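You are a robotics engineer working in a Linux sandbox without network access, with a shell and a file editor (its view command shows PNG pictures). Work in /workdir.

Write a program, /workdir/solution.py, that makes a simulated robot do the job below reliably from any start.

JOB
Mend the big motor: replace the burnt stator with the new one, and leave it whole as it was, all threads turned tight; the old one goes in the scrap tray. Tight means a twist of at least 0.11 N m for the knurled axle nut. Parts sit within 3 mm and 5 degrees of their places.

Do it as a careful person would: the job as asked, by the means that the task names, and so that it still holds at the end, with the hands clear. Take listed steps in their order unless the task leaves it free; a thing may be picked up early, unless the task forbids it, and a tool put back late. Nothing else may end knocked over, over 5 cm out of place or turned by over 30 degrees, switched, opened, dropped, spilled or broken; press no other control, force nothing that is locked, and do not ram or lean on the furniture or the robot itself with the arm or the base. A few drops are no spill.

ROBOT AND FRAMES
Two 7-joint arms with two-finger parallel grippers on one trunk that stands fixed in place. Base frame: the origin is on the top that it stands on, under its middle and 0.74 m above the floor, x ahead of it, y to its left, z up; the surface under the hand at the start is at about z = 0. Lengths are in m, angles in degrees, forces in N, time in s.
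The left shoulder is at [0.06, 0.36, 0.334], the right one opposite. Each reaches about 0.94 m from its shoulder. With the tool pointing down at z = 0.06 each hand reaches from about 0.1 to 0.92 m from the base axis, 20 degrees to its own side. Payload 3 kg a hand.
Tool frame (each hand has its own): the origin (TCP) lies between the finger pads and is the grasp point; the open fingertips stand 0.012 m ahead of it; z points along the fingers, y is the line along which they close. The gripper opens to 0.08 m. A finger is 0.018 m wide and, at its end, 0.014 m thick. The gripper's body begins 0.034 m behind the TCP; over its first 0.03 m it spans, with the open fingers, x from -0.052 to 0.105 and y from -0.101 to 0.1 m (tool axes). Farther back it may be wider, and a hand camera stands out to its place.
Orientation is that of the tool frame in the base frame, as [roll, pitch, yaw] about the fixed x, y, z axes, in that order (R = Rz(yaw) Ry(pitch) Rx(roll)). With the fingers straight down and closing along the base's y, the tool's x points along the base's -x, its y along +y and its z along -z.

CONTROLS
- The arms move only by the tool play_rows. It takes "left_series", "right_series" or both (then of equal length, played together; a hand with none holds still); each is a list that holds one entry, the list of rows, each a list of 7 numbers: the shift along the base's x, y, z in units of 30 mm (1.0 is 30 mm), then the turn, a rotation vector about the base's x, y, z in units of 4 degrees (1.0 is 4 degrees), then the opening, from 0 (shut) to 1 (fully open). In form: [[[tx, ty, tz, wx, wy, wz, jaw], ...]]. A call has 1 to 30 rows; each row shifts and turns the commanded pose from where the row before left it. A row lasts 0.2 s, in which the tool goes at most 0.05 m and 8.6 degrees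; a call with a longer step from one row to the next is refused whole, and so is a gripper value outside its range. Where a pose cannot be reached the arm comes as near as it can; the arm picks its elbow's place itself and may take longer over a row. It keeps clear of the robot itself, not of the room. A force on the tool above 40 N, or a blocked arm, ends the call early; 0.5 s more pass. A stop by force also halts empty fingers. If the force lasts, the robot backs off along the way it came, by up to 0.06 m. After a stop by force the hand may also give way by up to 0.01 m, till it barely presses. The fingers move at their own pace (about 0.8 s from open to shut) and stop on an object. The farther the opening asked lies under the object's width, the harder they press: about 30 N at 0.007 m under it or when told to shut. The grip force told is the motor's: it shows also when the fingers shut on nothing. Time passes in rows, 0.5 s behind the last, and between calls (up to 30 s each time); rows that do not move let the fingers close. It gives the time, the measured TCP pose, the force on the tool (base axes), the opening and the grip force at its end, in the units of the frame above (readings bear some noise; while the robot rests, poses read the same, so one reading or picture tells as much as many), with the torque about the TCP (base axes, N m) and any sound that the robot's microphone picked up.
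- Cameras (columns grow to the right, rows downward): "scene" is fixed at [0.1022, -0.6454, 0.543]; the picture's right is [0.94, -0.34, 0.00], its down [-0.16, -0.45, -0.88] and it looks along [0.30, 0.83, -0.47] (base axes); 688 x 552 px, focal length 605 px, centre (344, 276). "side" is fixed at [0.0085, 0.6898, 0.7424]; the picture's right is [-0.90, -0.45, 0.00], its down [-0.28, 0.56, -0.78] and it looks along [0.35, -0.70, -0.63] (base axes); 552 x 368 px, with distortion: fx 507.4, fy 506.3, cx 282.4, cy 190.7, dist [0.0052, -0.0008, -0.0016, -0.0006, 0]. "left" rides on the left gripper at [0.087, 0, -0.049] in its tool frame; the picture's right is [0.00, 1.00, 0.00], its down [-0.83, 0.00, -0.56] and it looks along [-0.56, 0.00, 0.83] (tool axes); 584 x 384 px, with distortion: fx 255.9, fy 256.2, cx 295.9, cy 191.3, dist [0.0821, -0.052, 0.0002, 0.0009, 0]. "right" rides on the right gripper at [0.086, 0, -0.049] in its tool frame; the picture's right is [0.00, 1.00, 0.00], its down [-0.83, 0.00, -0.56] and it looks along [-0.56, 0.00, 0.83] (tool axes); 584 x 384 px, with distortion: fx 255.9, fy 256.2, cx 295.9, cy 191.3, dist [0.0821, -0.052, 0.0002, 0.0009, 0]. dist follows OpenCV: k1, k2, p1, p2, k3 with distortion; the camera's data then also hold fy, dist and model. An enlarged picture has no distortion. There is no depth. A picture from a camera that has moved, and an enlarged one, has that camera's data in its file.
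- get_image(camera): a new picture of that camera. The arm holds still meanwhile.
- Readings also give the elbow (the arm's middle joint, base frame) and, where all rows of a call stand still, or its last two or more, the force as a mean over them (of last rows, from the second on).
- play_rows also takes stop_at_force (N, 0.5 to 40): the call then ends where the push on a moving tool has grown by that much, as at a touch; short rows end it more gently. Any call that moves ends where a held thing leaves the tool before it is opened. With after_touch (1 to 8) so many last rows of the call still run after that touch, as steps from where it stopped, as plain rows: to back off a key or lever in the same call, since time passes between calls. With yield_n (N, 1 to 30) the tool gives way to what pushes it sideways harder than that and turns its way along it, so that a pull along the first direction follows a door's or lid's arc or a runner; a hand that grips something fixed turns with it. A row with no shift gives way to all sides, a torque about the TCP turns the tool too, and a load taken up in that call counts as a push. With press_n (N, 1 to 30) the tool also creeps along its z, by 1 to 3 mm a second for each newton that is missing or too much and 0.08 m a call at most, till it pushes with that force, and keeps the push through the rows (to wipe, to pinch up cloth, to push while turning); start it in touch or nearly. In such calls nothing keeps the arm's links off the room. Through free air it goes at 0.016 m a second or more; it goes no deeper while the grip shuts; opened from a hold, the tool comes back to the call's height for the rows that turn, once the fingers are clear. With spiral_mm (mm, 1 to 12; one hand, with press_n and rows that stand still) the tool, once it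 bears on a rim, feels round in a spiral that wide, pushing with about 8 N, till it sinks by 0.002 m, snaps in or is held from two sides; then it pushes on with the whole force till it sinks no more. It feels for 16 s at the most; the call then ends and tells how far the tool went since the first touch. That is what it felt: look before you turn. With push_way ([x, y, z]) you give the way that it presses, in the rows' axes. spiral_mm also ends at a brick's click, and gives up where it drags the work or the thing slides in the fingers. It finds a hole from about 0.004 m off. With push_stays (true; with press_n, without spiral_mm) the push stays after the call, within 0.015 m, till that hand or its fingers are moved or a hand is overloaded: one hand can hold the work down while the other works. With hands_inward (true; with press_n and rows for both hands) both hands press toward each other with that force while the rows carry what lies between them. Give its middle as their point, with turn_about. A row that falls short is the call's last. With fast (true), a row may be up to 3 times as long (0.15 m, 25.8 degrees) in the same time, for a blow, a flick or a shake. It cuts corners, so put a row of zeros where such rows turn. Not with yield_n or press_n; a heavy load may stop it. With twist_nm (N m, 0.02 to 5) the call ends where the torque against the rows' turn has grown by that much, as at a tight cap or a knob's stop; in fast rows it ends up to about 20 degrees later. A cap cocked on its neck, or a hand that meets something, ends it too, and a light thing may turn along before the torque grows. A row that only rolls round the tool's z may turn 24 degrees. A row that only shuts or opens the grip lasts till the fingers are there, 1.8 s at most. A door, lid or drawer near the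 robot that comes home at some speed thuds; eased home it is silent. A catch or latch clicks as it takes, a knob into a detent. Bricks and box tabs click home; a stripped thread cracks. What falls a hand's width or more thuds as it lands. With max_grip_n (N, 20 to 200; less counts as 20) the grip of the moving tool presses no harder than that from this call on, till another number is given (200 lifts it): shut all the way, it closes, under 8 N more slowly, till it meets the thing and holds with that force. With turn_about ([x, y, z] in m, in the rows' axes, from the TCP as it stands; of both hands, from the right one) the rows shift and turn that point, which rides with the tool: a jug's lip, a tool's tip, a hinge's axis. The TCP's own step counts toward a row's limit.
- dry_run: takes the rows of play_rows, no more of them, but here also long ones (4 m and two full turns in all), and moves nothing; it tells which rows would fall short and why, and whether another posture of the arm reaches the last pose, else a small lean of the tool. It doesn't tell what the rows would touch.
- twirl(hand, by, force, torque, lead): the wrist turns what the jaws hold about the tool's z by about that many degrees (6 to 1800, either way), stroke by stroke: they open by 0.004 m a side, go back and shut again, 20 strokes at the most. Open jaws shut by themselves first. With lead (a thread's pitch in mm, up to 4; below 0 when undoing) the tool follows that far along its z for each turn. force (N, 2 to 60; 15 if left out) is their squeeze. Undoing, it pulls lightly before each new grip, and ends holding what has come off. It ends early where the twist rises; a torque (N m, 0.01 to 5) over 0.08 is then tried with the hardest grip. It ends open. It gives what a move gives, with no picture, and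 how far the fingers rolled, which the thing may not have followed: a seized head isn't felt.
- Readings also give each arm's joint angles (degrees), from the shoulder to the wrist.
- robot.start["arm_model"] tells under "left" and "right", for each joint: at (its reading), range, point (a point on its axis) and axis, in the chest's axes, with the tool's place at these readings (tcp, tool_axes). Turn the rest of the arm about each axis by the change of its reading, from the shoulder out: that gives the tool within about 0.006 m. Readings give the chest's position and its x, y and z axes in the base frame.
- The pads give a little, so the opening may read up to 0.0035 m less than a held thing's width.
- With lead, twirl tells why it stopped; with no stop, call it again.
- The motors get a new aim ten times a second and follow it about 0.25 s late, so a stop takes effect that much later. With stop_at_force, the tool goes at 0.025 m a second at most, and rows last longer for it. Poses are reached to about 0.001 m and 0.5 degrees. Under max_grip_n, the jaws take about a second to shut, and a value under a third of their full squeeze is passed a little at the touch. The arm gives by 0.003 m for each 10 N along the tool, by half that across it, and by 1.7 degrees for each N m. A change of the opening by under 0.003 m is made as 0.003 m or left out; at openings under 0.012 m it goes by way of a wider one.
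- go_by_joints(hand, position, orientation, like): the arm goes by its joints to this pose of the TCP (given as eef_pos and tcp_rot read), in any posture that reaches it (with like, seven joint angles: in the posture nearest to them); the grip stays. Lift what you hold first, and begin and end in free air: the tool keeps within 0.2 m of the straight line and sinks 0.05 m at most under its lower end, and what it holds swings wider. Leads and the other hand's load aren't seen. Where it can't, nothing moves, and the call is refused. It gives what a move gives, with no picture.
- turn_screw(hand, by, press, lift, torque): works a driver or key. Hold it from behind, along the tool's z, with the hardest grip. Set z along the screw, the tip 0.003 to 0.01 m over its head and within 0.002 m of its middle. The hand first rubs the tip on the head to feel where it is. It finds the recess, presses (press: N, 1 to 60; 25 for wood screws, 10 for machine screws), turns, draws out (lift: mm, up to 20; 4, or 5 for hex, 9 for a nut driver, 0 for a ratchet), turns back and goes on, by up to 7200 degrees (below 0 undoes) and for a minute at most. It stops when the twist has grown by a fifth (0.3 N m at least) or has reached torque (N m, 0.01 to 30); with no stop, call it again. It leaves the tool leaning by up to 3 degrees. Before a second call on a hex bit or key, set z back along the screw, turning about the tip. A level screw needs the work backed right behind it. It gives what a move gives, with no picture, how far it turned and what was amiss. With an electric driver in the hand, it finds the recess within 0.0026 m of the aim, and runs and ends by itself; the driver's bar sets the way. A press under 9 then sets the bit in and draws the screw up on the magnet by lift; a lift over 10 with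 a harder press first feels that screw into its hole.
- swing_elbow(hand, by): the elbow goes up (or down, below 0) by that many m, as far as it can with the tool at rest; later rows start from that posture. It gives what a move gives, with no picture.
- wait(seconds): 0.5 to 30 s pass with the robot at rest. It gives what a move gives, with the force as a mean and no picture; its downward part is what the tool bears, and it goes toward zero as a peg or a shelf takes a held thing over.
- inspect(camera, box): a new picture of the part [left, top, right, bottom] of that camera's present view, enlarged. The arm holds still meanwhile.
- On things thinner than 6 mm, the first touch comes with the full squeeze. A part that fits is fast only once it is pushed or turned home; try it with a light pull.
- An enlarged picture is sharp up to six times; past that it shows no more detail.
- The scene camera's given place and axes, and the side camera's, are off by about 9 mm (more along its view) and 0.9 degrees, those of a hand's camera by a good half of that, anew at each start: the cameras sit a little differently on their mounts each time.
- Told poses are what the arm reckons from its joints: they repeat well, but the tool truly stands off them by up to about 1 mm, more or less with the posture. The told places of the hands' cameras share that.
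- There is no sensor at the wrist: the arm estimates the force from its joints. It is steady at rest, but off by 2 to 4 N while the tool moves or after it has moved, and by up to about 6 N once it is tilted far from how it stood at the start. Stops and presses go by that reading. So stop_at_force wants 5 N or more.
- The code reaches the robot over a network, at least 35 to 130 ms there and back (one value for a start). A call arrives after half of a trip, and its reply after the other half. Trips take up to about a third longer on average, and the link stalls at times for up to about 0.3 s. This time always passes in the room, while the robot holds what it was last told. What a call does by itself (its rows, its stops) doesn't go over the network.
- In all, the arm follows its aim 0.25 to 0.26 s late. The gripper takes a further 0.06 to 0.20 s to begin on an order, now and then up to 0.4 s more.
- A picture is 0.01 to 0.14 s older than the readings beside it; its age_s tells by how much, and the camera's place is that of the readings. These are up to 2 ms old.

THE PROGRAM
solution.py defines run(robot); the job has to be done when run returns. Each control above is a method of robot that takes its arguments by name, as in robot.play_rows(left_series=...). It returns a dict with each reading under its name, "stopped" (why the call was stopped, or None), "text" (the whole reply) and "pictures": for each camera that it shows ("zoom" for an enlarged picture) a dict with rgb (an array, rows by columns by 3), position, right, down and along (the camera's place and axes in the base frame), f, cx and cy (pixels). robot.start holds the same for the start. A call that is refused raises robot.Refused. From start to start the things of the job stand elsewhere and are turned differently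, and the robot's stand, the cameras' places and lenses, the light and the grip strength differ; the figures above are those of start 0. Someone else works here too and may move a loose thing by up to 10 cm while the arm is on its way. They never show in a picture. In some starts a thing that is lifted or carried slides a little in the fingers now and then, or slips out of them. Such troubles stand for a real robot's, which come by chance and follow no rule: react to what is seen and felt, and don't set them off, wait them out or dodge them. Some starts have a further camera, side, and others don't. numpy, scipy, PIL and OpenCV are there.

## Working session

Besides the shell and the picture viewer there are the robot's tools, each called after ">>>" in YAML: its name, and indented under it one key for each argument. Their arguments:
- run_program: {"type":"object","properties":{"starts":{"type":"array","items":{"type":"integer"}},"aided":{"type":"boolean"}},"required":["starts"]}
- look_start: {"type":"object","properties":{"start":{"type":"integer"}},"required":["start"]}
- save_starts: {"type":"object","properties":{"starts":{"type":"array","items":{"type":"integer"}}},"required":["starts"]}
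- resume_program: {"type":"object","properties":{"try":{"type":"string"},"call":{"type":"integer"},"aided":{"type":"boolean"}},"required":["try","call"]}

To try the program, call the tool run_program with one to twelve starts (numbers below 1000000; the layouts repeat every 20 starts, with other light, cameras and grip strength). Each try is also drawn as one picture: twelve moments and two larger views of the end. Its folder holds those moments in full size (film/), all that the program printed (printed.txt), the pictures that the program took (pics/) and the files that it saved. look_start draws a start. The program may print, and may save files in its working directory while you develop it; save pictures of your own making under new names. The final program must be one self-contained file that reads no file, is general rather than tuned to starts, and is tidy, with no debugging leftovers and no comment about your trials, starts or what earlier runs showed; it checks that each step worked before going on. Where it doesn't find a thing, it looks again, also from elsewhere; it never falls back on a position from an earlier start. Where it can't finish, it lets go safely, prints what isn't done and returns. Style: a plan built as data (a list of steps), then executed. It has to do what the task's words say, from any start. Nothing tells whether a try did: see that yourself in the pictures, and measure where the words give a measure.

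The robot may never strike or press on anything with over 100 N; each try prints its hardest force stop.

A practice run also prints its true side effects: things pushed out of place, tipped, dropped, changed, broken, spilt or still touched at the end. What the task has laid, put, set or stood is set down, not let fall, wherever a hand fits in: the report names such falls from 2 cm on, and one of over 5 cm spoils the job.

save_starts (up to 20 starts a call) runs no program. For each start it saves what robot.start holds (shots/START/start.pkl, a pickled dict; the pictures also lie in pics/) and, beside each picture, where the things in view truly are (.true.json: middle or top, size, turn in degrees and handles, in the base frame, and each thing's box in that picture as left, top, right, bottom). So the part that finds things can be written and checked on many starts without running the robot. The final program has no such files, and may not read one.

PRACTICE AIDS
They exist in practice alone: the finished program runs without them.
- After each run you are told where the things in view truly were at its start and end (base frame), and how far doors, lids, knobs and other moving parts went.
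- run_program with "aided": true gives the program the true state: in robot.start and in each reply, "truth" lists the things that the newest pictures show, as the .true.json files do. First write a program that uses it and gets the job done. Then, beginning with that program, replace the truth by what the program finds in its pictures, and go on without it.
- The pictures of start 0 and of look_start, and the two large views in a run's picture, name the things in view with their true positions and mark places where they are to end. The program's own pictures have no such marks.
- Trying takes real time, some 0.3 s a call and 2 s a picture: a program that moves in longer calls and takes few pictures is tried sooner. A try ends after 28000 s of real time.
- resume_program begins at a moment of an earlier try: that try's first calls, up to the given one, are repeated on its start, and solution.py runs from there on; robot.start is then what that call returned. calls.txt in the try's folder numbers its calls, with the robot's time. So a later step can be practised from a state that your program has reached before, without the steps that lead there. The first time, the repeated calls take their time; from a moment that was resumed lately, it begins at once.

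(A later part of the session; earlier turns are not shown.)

>>> run_program:
  starts: [501,503,505,506,508,510,512,513,514,517,518,520]

```text
start 501: the program ran to its end; ended at 862 s after 448 calls; force stops 0; side effects: none; picture: runs/066_start501/film.png
truly, at the start (base frame, m): new stator middle [0.31, -0.095, 0.007], turned 17.0 degrees; motor bell middle [0.291, 0.078, 0.07], turned -90.0 degrees; large black propeller middle [0.291, 0.077, 0.108], turned -90.0 degrees; lift scrap top [0.173, -0.12, 0.004], turned -106.0 degrees; motor leaflet middle [0.59, -0.021, 0.133], turned -95.0 degrees
truly, at the end (base frame, m): new stator middle [0.291, 0.077, 0.056], turned 30.0 degrees; motor bell middle [0.292, 0.077, 0.07], turned -91.0 degrees; large black propeller middle [0.292, 0.077, 0.108], turned -90.0 degrees; burnt stator middle [0.174, -0.12, 0.011], turned -105.0 degrees; lift scrap top [0.173, -0.12, 0.004], turned -106.0 degrees; scrap tray middle [0.173, -0.12, 0.014], turned -106.0 degrees; motor leaflet middle [0.59, -0.021, 0.133], turned -95.0 degrees
step 1: move the left arm aside
step 2: look over the table
step 3: measure the motor and calibrate the hand camera on it
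step 4: find the scrap tray
step 5: find the new stator
  looking for the new stator
step 6: pull off the propeller
step 7: unscrew the knurled nut
step 8: take off the red spacer
step 9: take off the bell
step 10: take off the bearing
step 11: take off the brass collar
step 12: put the burnt stator in the scrap tray
step 13: fit the new stator
step 14: fit the brass collar
step 15: fit the bearing
  looking for the bearing
step 16: fit the bell
step 17: fit the red spacer
step 18: screw on the knurled nut and turn it tight
  the nut bears a twist of 0.18 N m
step 19: push on the propeller
step 20: see that the burnt stator lies in the tray
step 21: take the hand clear
done: the motor is whole again with the new stator, and the burnt one is in the tray

start 503: the program ran to its end; ended at 980 s after 491 calls; force stops 0; side effects: none; picture: runs/066_start503/film.png
truly, at the start (base frame, m): new stator middle [0.183, -0.047, 0.007], turned -156.0 degrees; motor bell middle [0.241, 0.128, 0.07], turned -90.0 degrees; large black propeller middle [0.241, 0.127, 0.108], turned -90.0 degrees; lift scrap top [0.17, -0.157, 0.004], turned -78.0 degrees; motor leaflet middle [0.539, 0.212, 0.133], turned -96.0 degrees
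truly, at the end (base frame, m): new stator middle [0.241, 0.127, 0.056], turned 180.0 degrees; motor bell middle [0.241, 0.128, 0.07], turned -90.0 degrees; large black propeller middle [0.241, 0.128, 0.108], turned -90.0 degrees; burnt stator middle [0.169, -0.157, 0.011], turned -148.0 degrees; lift scrap top [0.17, -0.157, 0.004], turned -78.0 degrees; scrap tray middle [0.17, -0.157, 0.014], turned -78.0 degrees; main board middle [0.276, -0.443, 0.019], turned -2.0 degrees
step 1: move the left arm aside
step 2: look over the table
step 3: measure the motor and calibrate the hand camera on it
step 4: find the scrap tray
step 5: find the new stator
  looking for the new stator
step 6: pull off the propeller
step 7: unscrew the knurled nut
step 8: take off the red spacer
step 9: take off the bell
  bell: it slipped out of the fingers
  looking for the bell
step 10: take off the bearing
step 11: take off the brass collar
step 12: put the burnt stator in the scrap tray
step 13: fit the new stator
step 14: fit the brass collar
step 15: fit the bearing
  looking for the bearing
step 16: fit the bell
step 17: fit the red spacer
step 18: screw on the knurled nut and turn it tight
  the nut bears a twist of 0.18 N m
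step 19: push on the propeller
step 20: see that the burnt stator lies in the tray
step 21: take the hand clear
done: the motor is whole again with the new stator, and the burnt one is in the tray

start 505: the program ran to its end; ended at 877 s after 428 calls; force stops 0; side effects: none; picture: runs/066_start505/film.png
truly, at the start (base frame, m): new stator middle [0.27, 0.046, 0.007], turned -170.0 degrees; motor bell middle [0.291, 0.178, 0.07], turned -90.0 degrees; large black propeller middle [0.291, 0.178, 0.108], turned -90.0 degrees; lift scrap top [0.254, -0.089, 0.004], turned -124.0 degrees; motor leaflet middle [0.494, 0.169, 0.133], turned -95.0 degrees
truly, at the end (base frame, m): new stator middle [0.291, 0.178, 0.056], turned 150.0 degrees; motor bell middle [0.291, 0.178, 0.07], turned -89.0 degrees; large black propeller middle [0.291, 0.178, 0.108], turned -90.0 degrees; burnt stator middle [0.253, -0.09, 0.011], turned -53.0 degrees; lift scrap top [0.254, -0.089, 0.004], turned -124.0 degrees; scrap tray middle [0.254, -0.089, 0.014], turned -124.0 degrees; motor leaflet middle [0.494, 0.169, 0.133], turned -95.0 degrees
step 1: move the left arm aside
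step 2: look over the table
step 3: measure the motor and calibrate the hand camera on it
step 4: find the scrap tray
step 5: find the new stator
  looking for the new stator
step 6: pull off the propeller
step 7: unscrew the knurled nut
step 8: take off the red spacer
step 9: take off the bell
step 10: take off the bearing
step 11: take off the brass collar
step 12: put the burnt stator in the scrap tray
step 13: fit the new stator
step 14: fit the brass collar
step 15: fit the bearing
step 16: fit the bell
step 17: fit the red spacer
step 18: screw on the knurled nut and turn it tight
  the nut bears a twist of 0.18 N m
step 19: push on the propeller
step 20: see that the burnt stator lies in the tray
step 21: take the hand clear
done: the motor is whole again with the new stator, and the burnt one is in the tray

start 506: the program ran to its end; ended at 821 s after 425 calls; force stops 0; side effects: none; picture: runs/066_start506/film.png
truly, at the start (base frame, m): new stator middle [0.098, -0.04, 0.007], turned -47.0 degrees; motor bell middle [0.191, 0.178, 0.07], turned -90.0 degrees; large black propeller middle [0.191, 0.178, 0.108], turned -90.0 degrees; lift scrap top [0.225, -0.014, 0.004], turned -84.0 degrees; motor leaflet middle [0.432, 0.133, 0.133], turned -81.0 degrees
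truly, at the end (base frame, m): new stator middle [0.191, 0.177, 0.056], turned -30.0 degrees; motor bell middle [0.191, 0.177, 0.07], turned -90.0 degrees; large black propeller middle [0.191, 0.177, 0.108], turned -90.0 degrees; burnt stator middle [0.226, -0.015, 0.011], turned -119.0 degrees; lift scrap top [0.225, -0.014, 0.004], turned -84.0 degrees; scrap tray middle [0.225, -0.014, 0.014], turned -84.0 degrees; motor leaflet middle [0.432, 0.133, 0.133], turned -81.0 degrees
step 1: move the left arm aside
step 2: look over the table
step 3: measure the motor and calibrate the hand camera on it
step 4: find the scrap tray
step 5: find the new stator
  looking for the new stator
step 6: pull off the propeller
step 7: unscrew the knurled nut
step 8: take off the red spacer
step 9: take off the bell
step 10: take off the bearing
step 11: take off the brass collar
step 12: put the burnt stator in the scrap tray
step 13: fit the new stator
step 14: fit the brass collar
step 15: fit the bearing
step 16: fit the bell
step 17: fit the red spacer
step 18: screw on the knurled nut and turn it tight
  the nut bears a twist of 0.18 N m
step 19: push on the propeller
step 20: see that the burnt stator lies in the tray
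step 21: take the hand clear
done: the motor is whole again with the new stator, and the burnt one is in the tray

start 508: the program ran to its end; ended at 978 s after 529 calls; force stops 1, the hardest at 40 N; side effects: none; picture: runs/066_start508/film.png
truly, at the start (base frame, m): new stator middle [0.214, 0.053, 0.007], turned 58.0 degrees; motor bell middle [0.241, 0.228, 0.07], turned -90.0 degrees; large black propeller middle [0.241, 0.228, 0.108], turned -90.0 degrees; lift scrap top [0.188, -0.075, 0.004], turned -75.0 degrees; motor leaflet middle [0.506, 0.091, 0.133], turned -107.0 degrees
truly, at the end (base frame, m): new stator middle [0.241, 0.228, 0.056], turned 90.0 degrees; motor bell middle [0.24, 0.227, 0.07], turned 179.0 degrees; large black propeller middle [0.24, 0.227, 0.108], turned -90.0 degrees; burnt stator middle [0.187, -0.074, 0.011], turned -85.0 degrees; lift scrap top [0.188, -0.075, 0.004], turned -75.0 degrees; scrap tray middle [0.188, -0.075, 0.014], turned -75.0 degrees; motor leaflet middle [0.506, 0.091, 0.133], turned -107.0 degrees; main board middle [0.276, -0.342, 0.019], turned -2.0 degrees
step 1: move the left arm aside
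step 2: look over the table
step 3: measure the motor and calibrate the hand camera on it
step 4: find the scrap tray
step 5: find the new stator
  looking for the new stator
step 6: pull off the propeller
step 7: unscrew the knurled nut
step 8: take off the red spacer
step 9: take off the bell
step 10: take off the bearing
step 11: take off the brass collar
step 12: put the burnt stator in the scrap tray
step 13: fit the new stator
step 14: fit the brass collar
step 15: fit the bearing
step 16: fit the bell
step 17: fit the red spacer
  red spacer: the fingers shut to 0.0000 m
  looking for the red spacer
step 18: screw on the knurled nut and turn it tight
  the nut bears a twist of 0.18 N m
step 19: push on the propeller
step 20: see that the burnt stator lies in the tray
step 21: take the hand clear
done: the motor is whole again with the new stator, and the burnt one is in the tray

start 510: the program ran to its end; ended at 863 s after 431 calls; force stops 0; side effects: none; picture: runs/066_start510/film.png
truly, at the start (base frame, m): new stator middle [0.197, 0.014, 0.007], turned 17.0 degrees; motor bell middle [0.241, 0.128, 0.07], turned -90.0 degrees; large black propeller middle [0.241, 0.127, 0.108], turned -90.0 degrees; lift scrap top [0.339, -0.14, 0.004], turned -79.0 degrees; motor leaflet middle [0.52, 0.211, 0.133], turned -81.0 degrees; scrap tray middle [0.339, -0.14, 0.014], turned -79.0 degrees
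truly, at the end (base frame, m): new stator middle [0.241, 0.127, 0.056], turned 120.0 degrees; motor bell middle [0.242, 0.127, 0.07], turned -89.0 degrees; large black propeller middle [0.242, 0.127, 0.108], turned -90.0 degrees; burnt stator middle [0.339, -0.14, 0.011], turned -151.0 degrees; lift scrap top [0.339, -0.14, 0.004], turned -79.0 degrees; scrap tray middle [0.339, -0.14, 0.014], turned -79.0 degrees; motor leaflet middle [0.52, 0.211, 0.133], turned -81.0 degrees; main board middle [0.276, -0.443, 0.019], turned -2.0 degrees
step 1: move the left arm aside
step 2: look over the table
step 3: measure the motor and calibrate the hand camera on it
step 4: find the scrap tray
step 5: find the new stator
  looking for the new stator
step 6: pull off the propeller
step 7: unscrew the knurled nut
step 8: take off the red spacer
step 9: take off the bell
step 10: take off the bearing
step 11: take off the brass collar
step 12: put the burnt stator in the scrap tray
step 13: fit the new stator
step 14: fit the brass collar
step 15: fit the bearing
step 16: fit the bell
step 17: fit the red spacer
step 18: screw on the knurled nut and turn it tight
  the nut bears a twist of 0.18 N m
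step 19: push on the propeller
step 20: see that the burnt stator lies in the tray
step 21: take the hand clear
done: the motor is whole again with the new stator, and the burnt one is in the tray

start 512: the program ran to its end; ended at 832 s after 423 calls; force stops 0; side effects: none; picture: runs/066_start512/film.png
truly, at the start (base frame, m): new stator middle [0.33, 0.057, 0.007], turned 31.0 degrees; motor bell middle [0.241, 0.178, 0.07], turned -90.0 degrees; large black propeller middle [0.241, 0.178, 0.108], turned -90.0 degrees; lift scrap top [0.268, -0.074, 0.004], turned -132.0 degrees; motor leaflet middle [0.536, 0.159, 0.133], turned -85.0 degrees
truly, at the end (base frame, m): new stator middle [0.241, 0.177, 0.056], turned 30.0 degrees; motor bell middle [0.241, 0.178, 0.07], turned -92.0 degrees; large black propeller middle [0.241, 0.178, 0.108], turned -90.0 degrees; burnt stator middle [0.27, -0.074, 0.011], turned -87.0 degrees; lift scrap top [0.268, -0.074, 0.004], turned -132.0 degrees; scrap tray middle [0.268, -0.074, 0.014], turned -132.0 degrees; motor leaflet middle [0.536, 0.159, 0.133], turned -85.0 degrees; main board middle [0.276, -0.392, 0.019], turned -2.0 degrees
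step 1: move the left arm aside
step 2: look over the table
step 3: measure the motor and calibrate the hand camera on it
step 4: find the scrap tray
step 5: find the new stator
  looking for the new stator
step 6: pull off the propeller
step 7: unscrew the knurled nut
step 8: take off the red spacer
step 9: take off the bell
step 10: take off the bearing
step 11: take off the brass collar
step 12: put the burnt stator in the scrap tray
step 13: fit the new stator
step 14: fit the brass collar
step 15: fit the bearing
step 16: fit the bell
step 17: fit the red spacer
step 18: screw on the knurled nut and turn it tight
  the nut bears a twist of 0.18 N m
step 19: push on the propeller
step 20: see that the burnt stator lies in the tray
step 21: take the hand clear
done: the motor is whole again with the new stator, and the burnt one is in the tray

start 513: the program ran to its end; ended at 901 s after 453 calls; force stops 0; side effects: none; picture: runs/066_start513/film.png
truly, at the start (base frame, m): new stator middle [0.26, -0.054, 0.007], turned -130.0 degrees; motor bell middle [0.241, 0.128, 0.07], turned -90.0 degrees; large black propeller middle [0.241, 0.127, 0.108], turned -90.0 degrees; lift scrap top [0.232, -0.175, 0.004], turned -113.0 degrees; motor leaflet middle [0.519, 0.175, 0.133], turned -95.0 degrees
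truly, at the end (base frame, m): new stator middle [0.241, 0.128, 0.056], turned -90.0 degrees; motor bell middle [0.241, 0.127, 0.07], turned -89.0 degrees; large black propeller middle [0.241, 0.127, 0.108], turned -90.0 degrees; burnt stator middle [0.232, -0.176, 0.011], turned 176.0 degrees; lift scrap top [0.232, -0.175, 0.004], turned -113.0 degrees; scrap tray middle [0.232, -0.175, 0.014], turned -113.0 degrees; main board middle [0.276, -0.443, 0.019], turned -2.0 degrees; motor leaflet middle [0.519, 0.175, 0.133], turned -95.0 degrees
step 1: move the left arm aside
step 2: look over the table
step 3: measure the motor and calibrate the hand camera on it
step 4: find the scrap tray
step 5: find the new stator
  looking for the new stator
step 6: pull off the propeller
step 7: unscrew the knurled nut
step 8: take off the red spacer
step 9: take off the bell
step 10: take off the bearing
step 11: take off the brass collar
step 12: put the burnt stator in the scrap tray
step 13: fit the new stator
step 14: fit the brass collar
step 15: fit the bearing
step 16: fit the bell
step 17: fit the red spacer
step 18: screw on the knurled nut and turn it tight
  looking for the knurled nut
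  the nut bears a twist of 0.18 N m
step 19: push on the propeller
step 20: see that the burnt stator lies in the tray
step 21: take the hand clear
done: the motor is whole again with the new stator, and the burnt one is in the tray

start 514: the program ran to its end; ended at 1245 s after 431 calls; force stops 0; side effects: none; picture: runs/066_start514/film.png
truly, at the start (base frame, m): new stator middle [0.186, 0.064, 0.007], turned -61.0 degrees; motor bell middle [0.191, 0.228, 0.07], turned -90.0 degrees; large black propeller middle [0.191, 0.227, 0.108], turned -90.0 degrees; lift scrap top [0.237, -0.051, 0.004], turned -107.0 degrees; motor leaflet middle [0.412, 0.321, 0.133], turned -76.0 degrees
truly, at the end (base frame, m): new stator middle [0.191, 0.227, 0.056], turned -120.0 degrees; motor bell middle [0.191, 0.227, 0.07], turned -60.0 degrees; large black propeller middle [0.191, 0.227, 0.108], turned -90.0 degrees; burnt stator middle [0.239, -0.051, 0.011], turned -108.0 degrees; lift scrap top [0.237, -0.051, 0.004], turned -107.0 degrees; scrap tray middle [0.237, -0.051, 0.014], turned -107.0 degrees; motor leaflet middle [0.412, 0.321, 0.133], turned -76.0 degrees
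step 1: move the left arm aside
step 2: look over the table
step 3: measure the motor and calibrate the hand camera on it
step 4: find the scrap tray
step 5: find the new stator
  looking for the new stator
step 6: pull off the propeller
step 7: unscrew the knurled nut
step 8: take off the red spacer
step 9: take off the bell
step 10: take off the bearing
step 11: take off the brass collar
step 12: put the burnt stator in the scrap tray
step 13: fit the new stator
step 14: fit the brass collar
step 15: fit the bearing
step 16: fit the bell
step 17: fit the red spacer
step 18: screw on the knurled nut and turn it tight
  the nut bears a twist of 0.18 N m
step 19: push on the propeller
step 20: see that the burnt stator lies in the tray
step 21: take the hand clear
done: the motor is whole again with the new stator, and the burnt one is in the tray

start 517: the program ran to its end; ended at 821 s after 430 calls; force stops 0; side effects: none; picture: runs/066_start517/film.png
truly, at the start (base frame, m): new stator middle [0.124, 0.126, 0.007], turned -16.0 degrees; motor bell middle [0.291, 0.278, 0.07], turned -90.0 degrees; large black propeller middle [0.291, 0.278, 0.108], turned -90.0 degrees; lift scrap top [0.234, 0.033, 0.004], turned 158.0 degrees; motor leaflet middle [0.595, 0.194, 0.133], turned -90.0 degrees; scrap tray middle [0.234, 0.033, 0.014], turned 158.0 degrees
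truly, at the end (base frame, m): new stator middle [0.291, 0.278, 0.056], turned -90.0 degrees; motor bell middle [0.29, 0.278, 0.07], turned 30.0 degrees; large black propeller middle [0.29, 0.278, 0.108], turned -90.0 degrees; burnt stator middle [0.235, 0.033, 0.011], turned 4.0 degrees; lift scrap top [0.234, 0.033, 0.004], turned 158.0 degrees; scrap tray middle [0.234, 0.033, 0.014], turned 158.0 degrees; motor leaflet middle [0.595, 0.194, 0.133], turned -90.0 degrees
step 1: move the left arm aside
step 2: look over the table
step 3: measure the motor and calibrate the hand camera on it
step 4: find the scrap tray
step 5: find the new stator
  looking for the new stator
step 6: pull off the propeller
step 7: unscrew the knurled nut
step 8: take off the red spacer
step 9: take off the bell
step 10: take off the bearing
step 11: take off the brass collar
step 12: put the burnt stator in the scrap tray
step 13: fit the new stator
step 14: fit the brass collar
step 15: fit the bearing
step 16: fit the bell
step 17: fit the red spacer
step 18: screw on the knurled nut and turn it tight
  the nut bears a twist of 0.18 N m
step 19: push on the propeller
step 20: see that the burnt stator lies in the tray
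step 21: take the hand clear
done: the motor is whole again with the new stator, and the burnt one is in the tray

start 518: the program ran to its end; ended at 870 s after 441 calls; force stops 0; side effects: none; picture: runs/066_start518/film.png
truly, at the start (base frame, m): new stator middle [0.252, -0.138, 0.007], turned 165.0 degrees; motor bell middle [0.291, 0.128, 0.07], turned -90.0 degrees; large black propeller middle [0.291, 0.127, 0.108], turned -90.0 degrees; lift scrap top [0.355, -0.025, 0.004], turned -27.0 degrees; motor leaflet middle [0.583, -0.012, 0.133], turned -91.0 degrees
truly, at the end (base frame, m): new stator middle [0.291, 0.127, 0.056], turned -151.0 degrees; motor bell middle [0.292, 0.128, 0.07], turned -90.0 degrees; large black propeller middle [0.292, 0.128, 0.108], turned -90.0 degrees; burnt stator middle [0.355, -0.025, 0.011], turned -121.0 degrees; lift scrap top [0.355, -0.025, 0.004], turned -27.0 degrees; scrap tray middle [0.355, -0.025, 0.014], turned -27.0 degrees; motor leaflet middle [0.583, -0.012, 0.133], turned -91.0 degrees
step 1: move the left arm aside
step 2: look over the table
step 3: measure the motor and calibrate the hand camera on it
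step 4: find the scrap tray
step 5: find the new stator
  looking for the new stator
step 6: pull off the propeller
step 7: unscrew the knurled nut
step 8: take off the red spacer
step 9: take off the bell
  bell: it slipped out of the fingers
  looking for the bell
step 10: take off the bearing
step 11: take off the brass collar
step 12: put the burnt stator in the scrap tray
step 13: fit the new stator
step 14: fit the brass collar
step 15: fit the bearing
step 16: fit the bell
step 17: fit the red spacer
step 18: screw on the knurled nut and turn it tight
  the nut bears a twist of 0.18 N m
step 19: push on the propeller
step 20: see that the burnt stator lies in the tray
step 21: take the hand clear
done: the motor is whole again with the new stator, and the burnt one is in the tray

start 520: the program ran to its end; ended at 882 s after 431 calls; force stops 1, the hardest at 40 N; side effects: none; picture: runs/066_start520/film.png
truly, at the start (base frame, m): new stator middle [0.271, 0.042, 0.007], turned 165.0 degrees; motor bell middle [0.291, 0.178, 0.07], turned -90.0 degrees; large black propeller middle [0.291, 0.177, 0.108], turned -90.0 degrees; lift scrap top [0.259, -0.157, 0.004], turned -65.0 degrees; motor leaflet middle [0.582, 0.191, 0.133], turned -82.0 degrees
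truly, at the end (base frame, m): new stator middle [0.291, 0.177, 0.056], turned -180.0 degrees; motor bell middle [0.291, 0.177, 0.07], turned -90.0 degrees; large black propeller middle [0.291, 0.177, 0.108], turned -90.0 degrees; burnt stator middle [0.26, -0.158, 0.011], turned -86.0 degrees; lift scrap top [0.259, -0.157, 0.004], turned -65.0 degrees; scrap tray middle [0.259, -0.157, 0.014], turned -65.0 degrees; main board middle [0.326, -0.393, 0.019], turned -2.0 degrees; motor leaflet middle [0.582, 0.191, 0.133], turned -82.0 degrees
step 1: move the left arm aside
step 2: look over the table
step 3: measure the motor and calibrate the hand camera on it
step 4: find the scrap tray
step 5: find the new stator
  looking for the new stator
step 6: pull off the propeller
step 7: unscrew the knurled nut
step 8: take off the red spacer
step 9: take off the bell
step 10: take off the bearing
step 11: take off the brass collar
step 12: put the burnt stator in the scrap tray
step 13: fit the new stator
step 14: fit the brass collar
step 15: fit the bearing
step 16: fit the bell
step 17: fit the red spacer
step 18: screw on the knurled nut and turn it tight
  the nut bears a twist of 0.18 N m
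step 19: push on the propeller
step 20: see that the burnt stator lies in the tray
step 21: take the hand clear
done: the motor is whole again with the new stator, and the burnt one is in the tray
```

```bash
cd /workdir/runs && python3 - <<'E'
import cv2,glob,numpy as np
ims=[]
for d in sorted(glob.glob('066_start*')):
    im=cv2.imread(d+'/film.png')[600:]
    im=cv2.resize(im,(640,200),interpolation=cv2.INTER_AREA); cv2.putText(im,d[-3:],(2,16),0,0.5,(255,255,255),1); ims.append(im)
cv2.imwrite('/tmp/ends.png',np.vstack([np.hstack(ims[i:i+2]) for i in range(0,12,2)]))
E
grep -h -i -E "stop|force" 066_start508/calls.txt 066_start520/calls.txt | head; cmp /workdir/solution.py /workdir/runs/066_start508/solution.py && echo same
```

```text
same
```

View /tmp/ends.png

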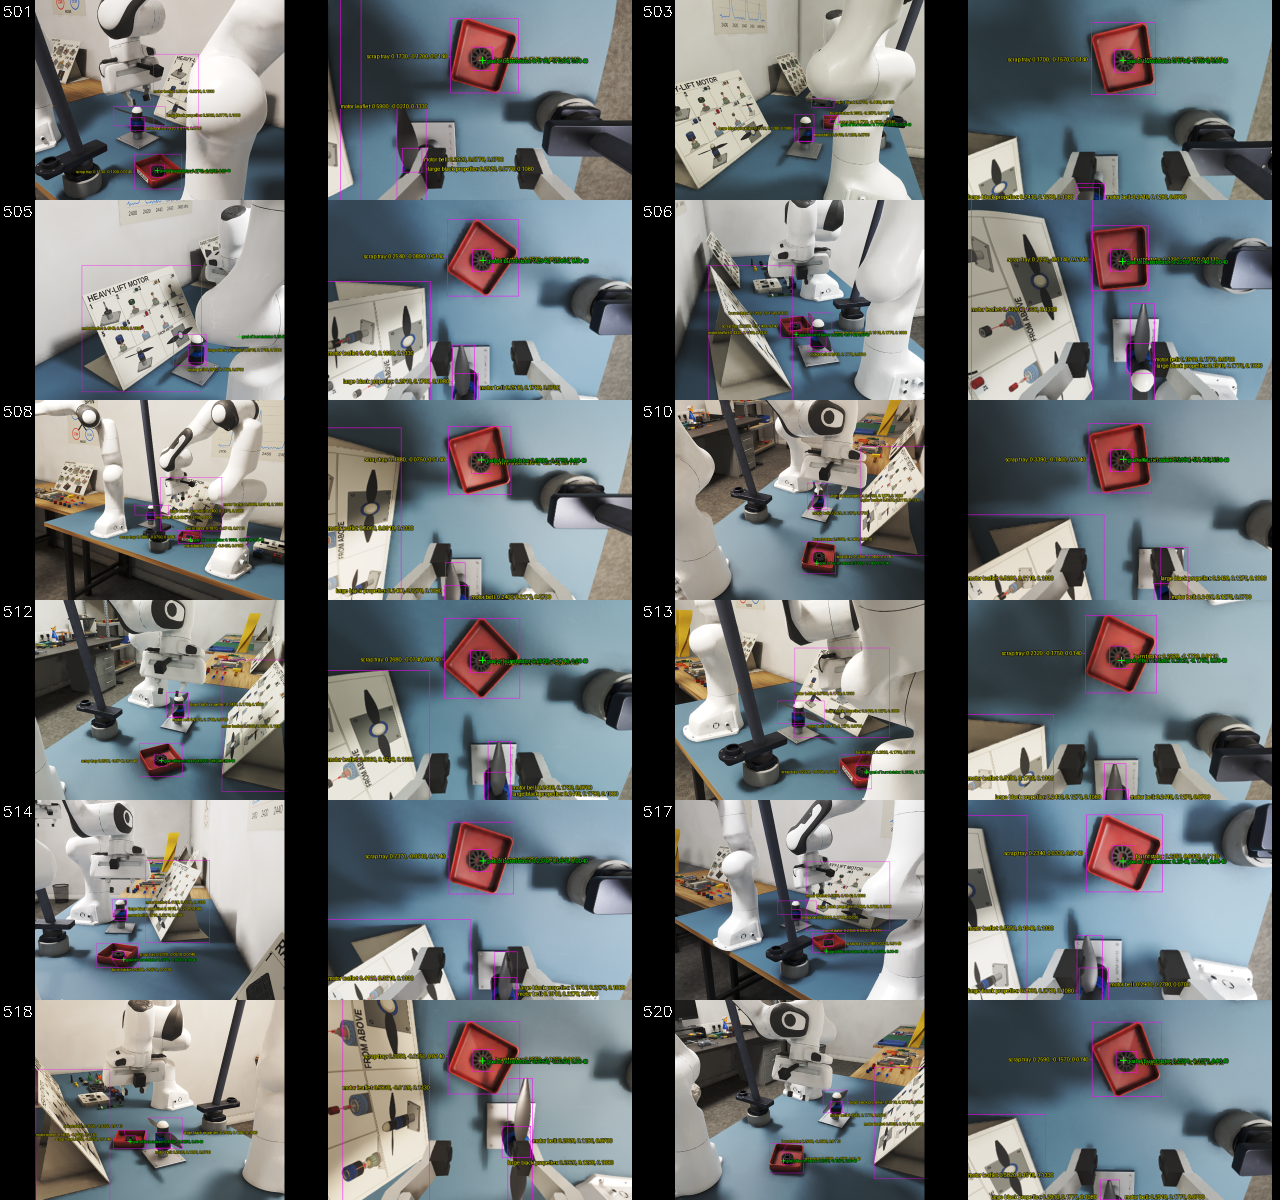

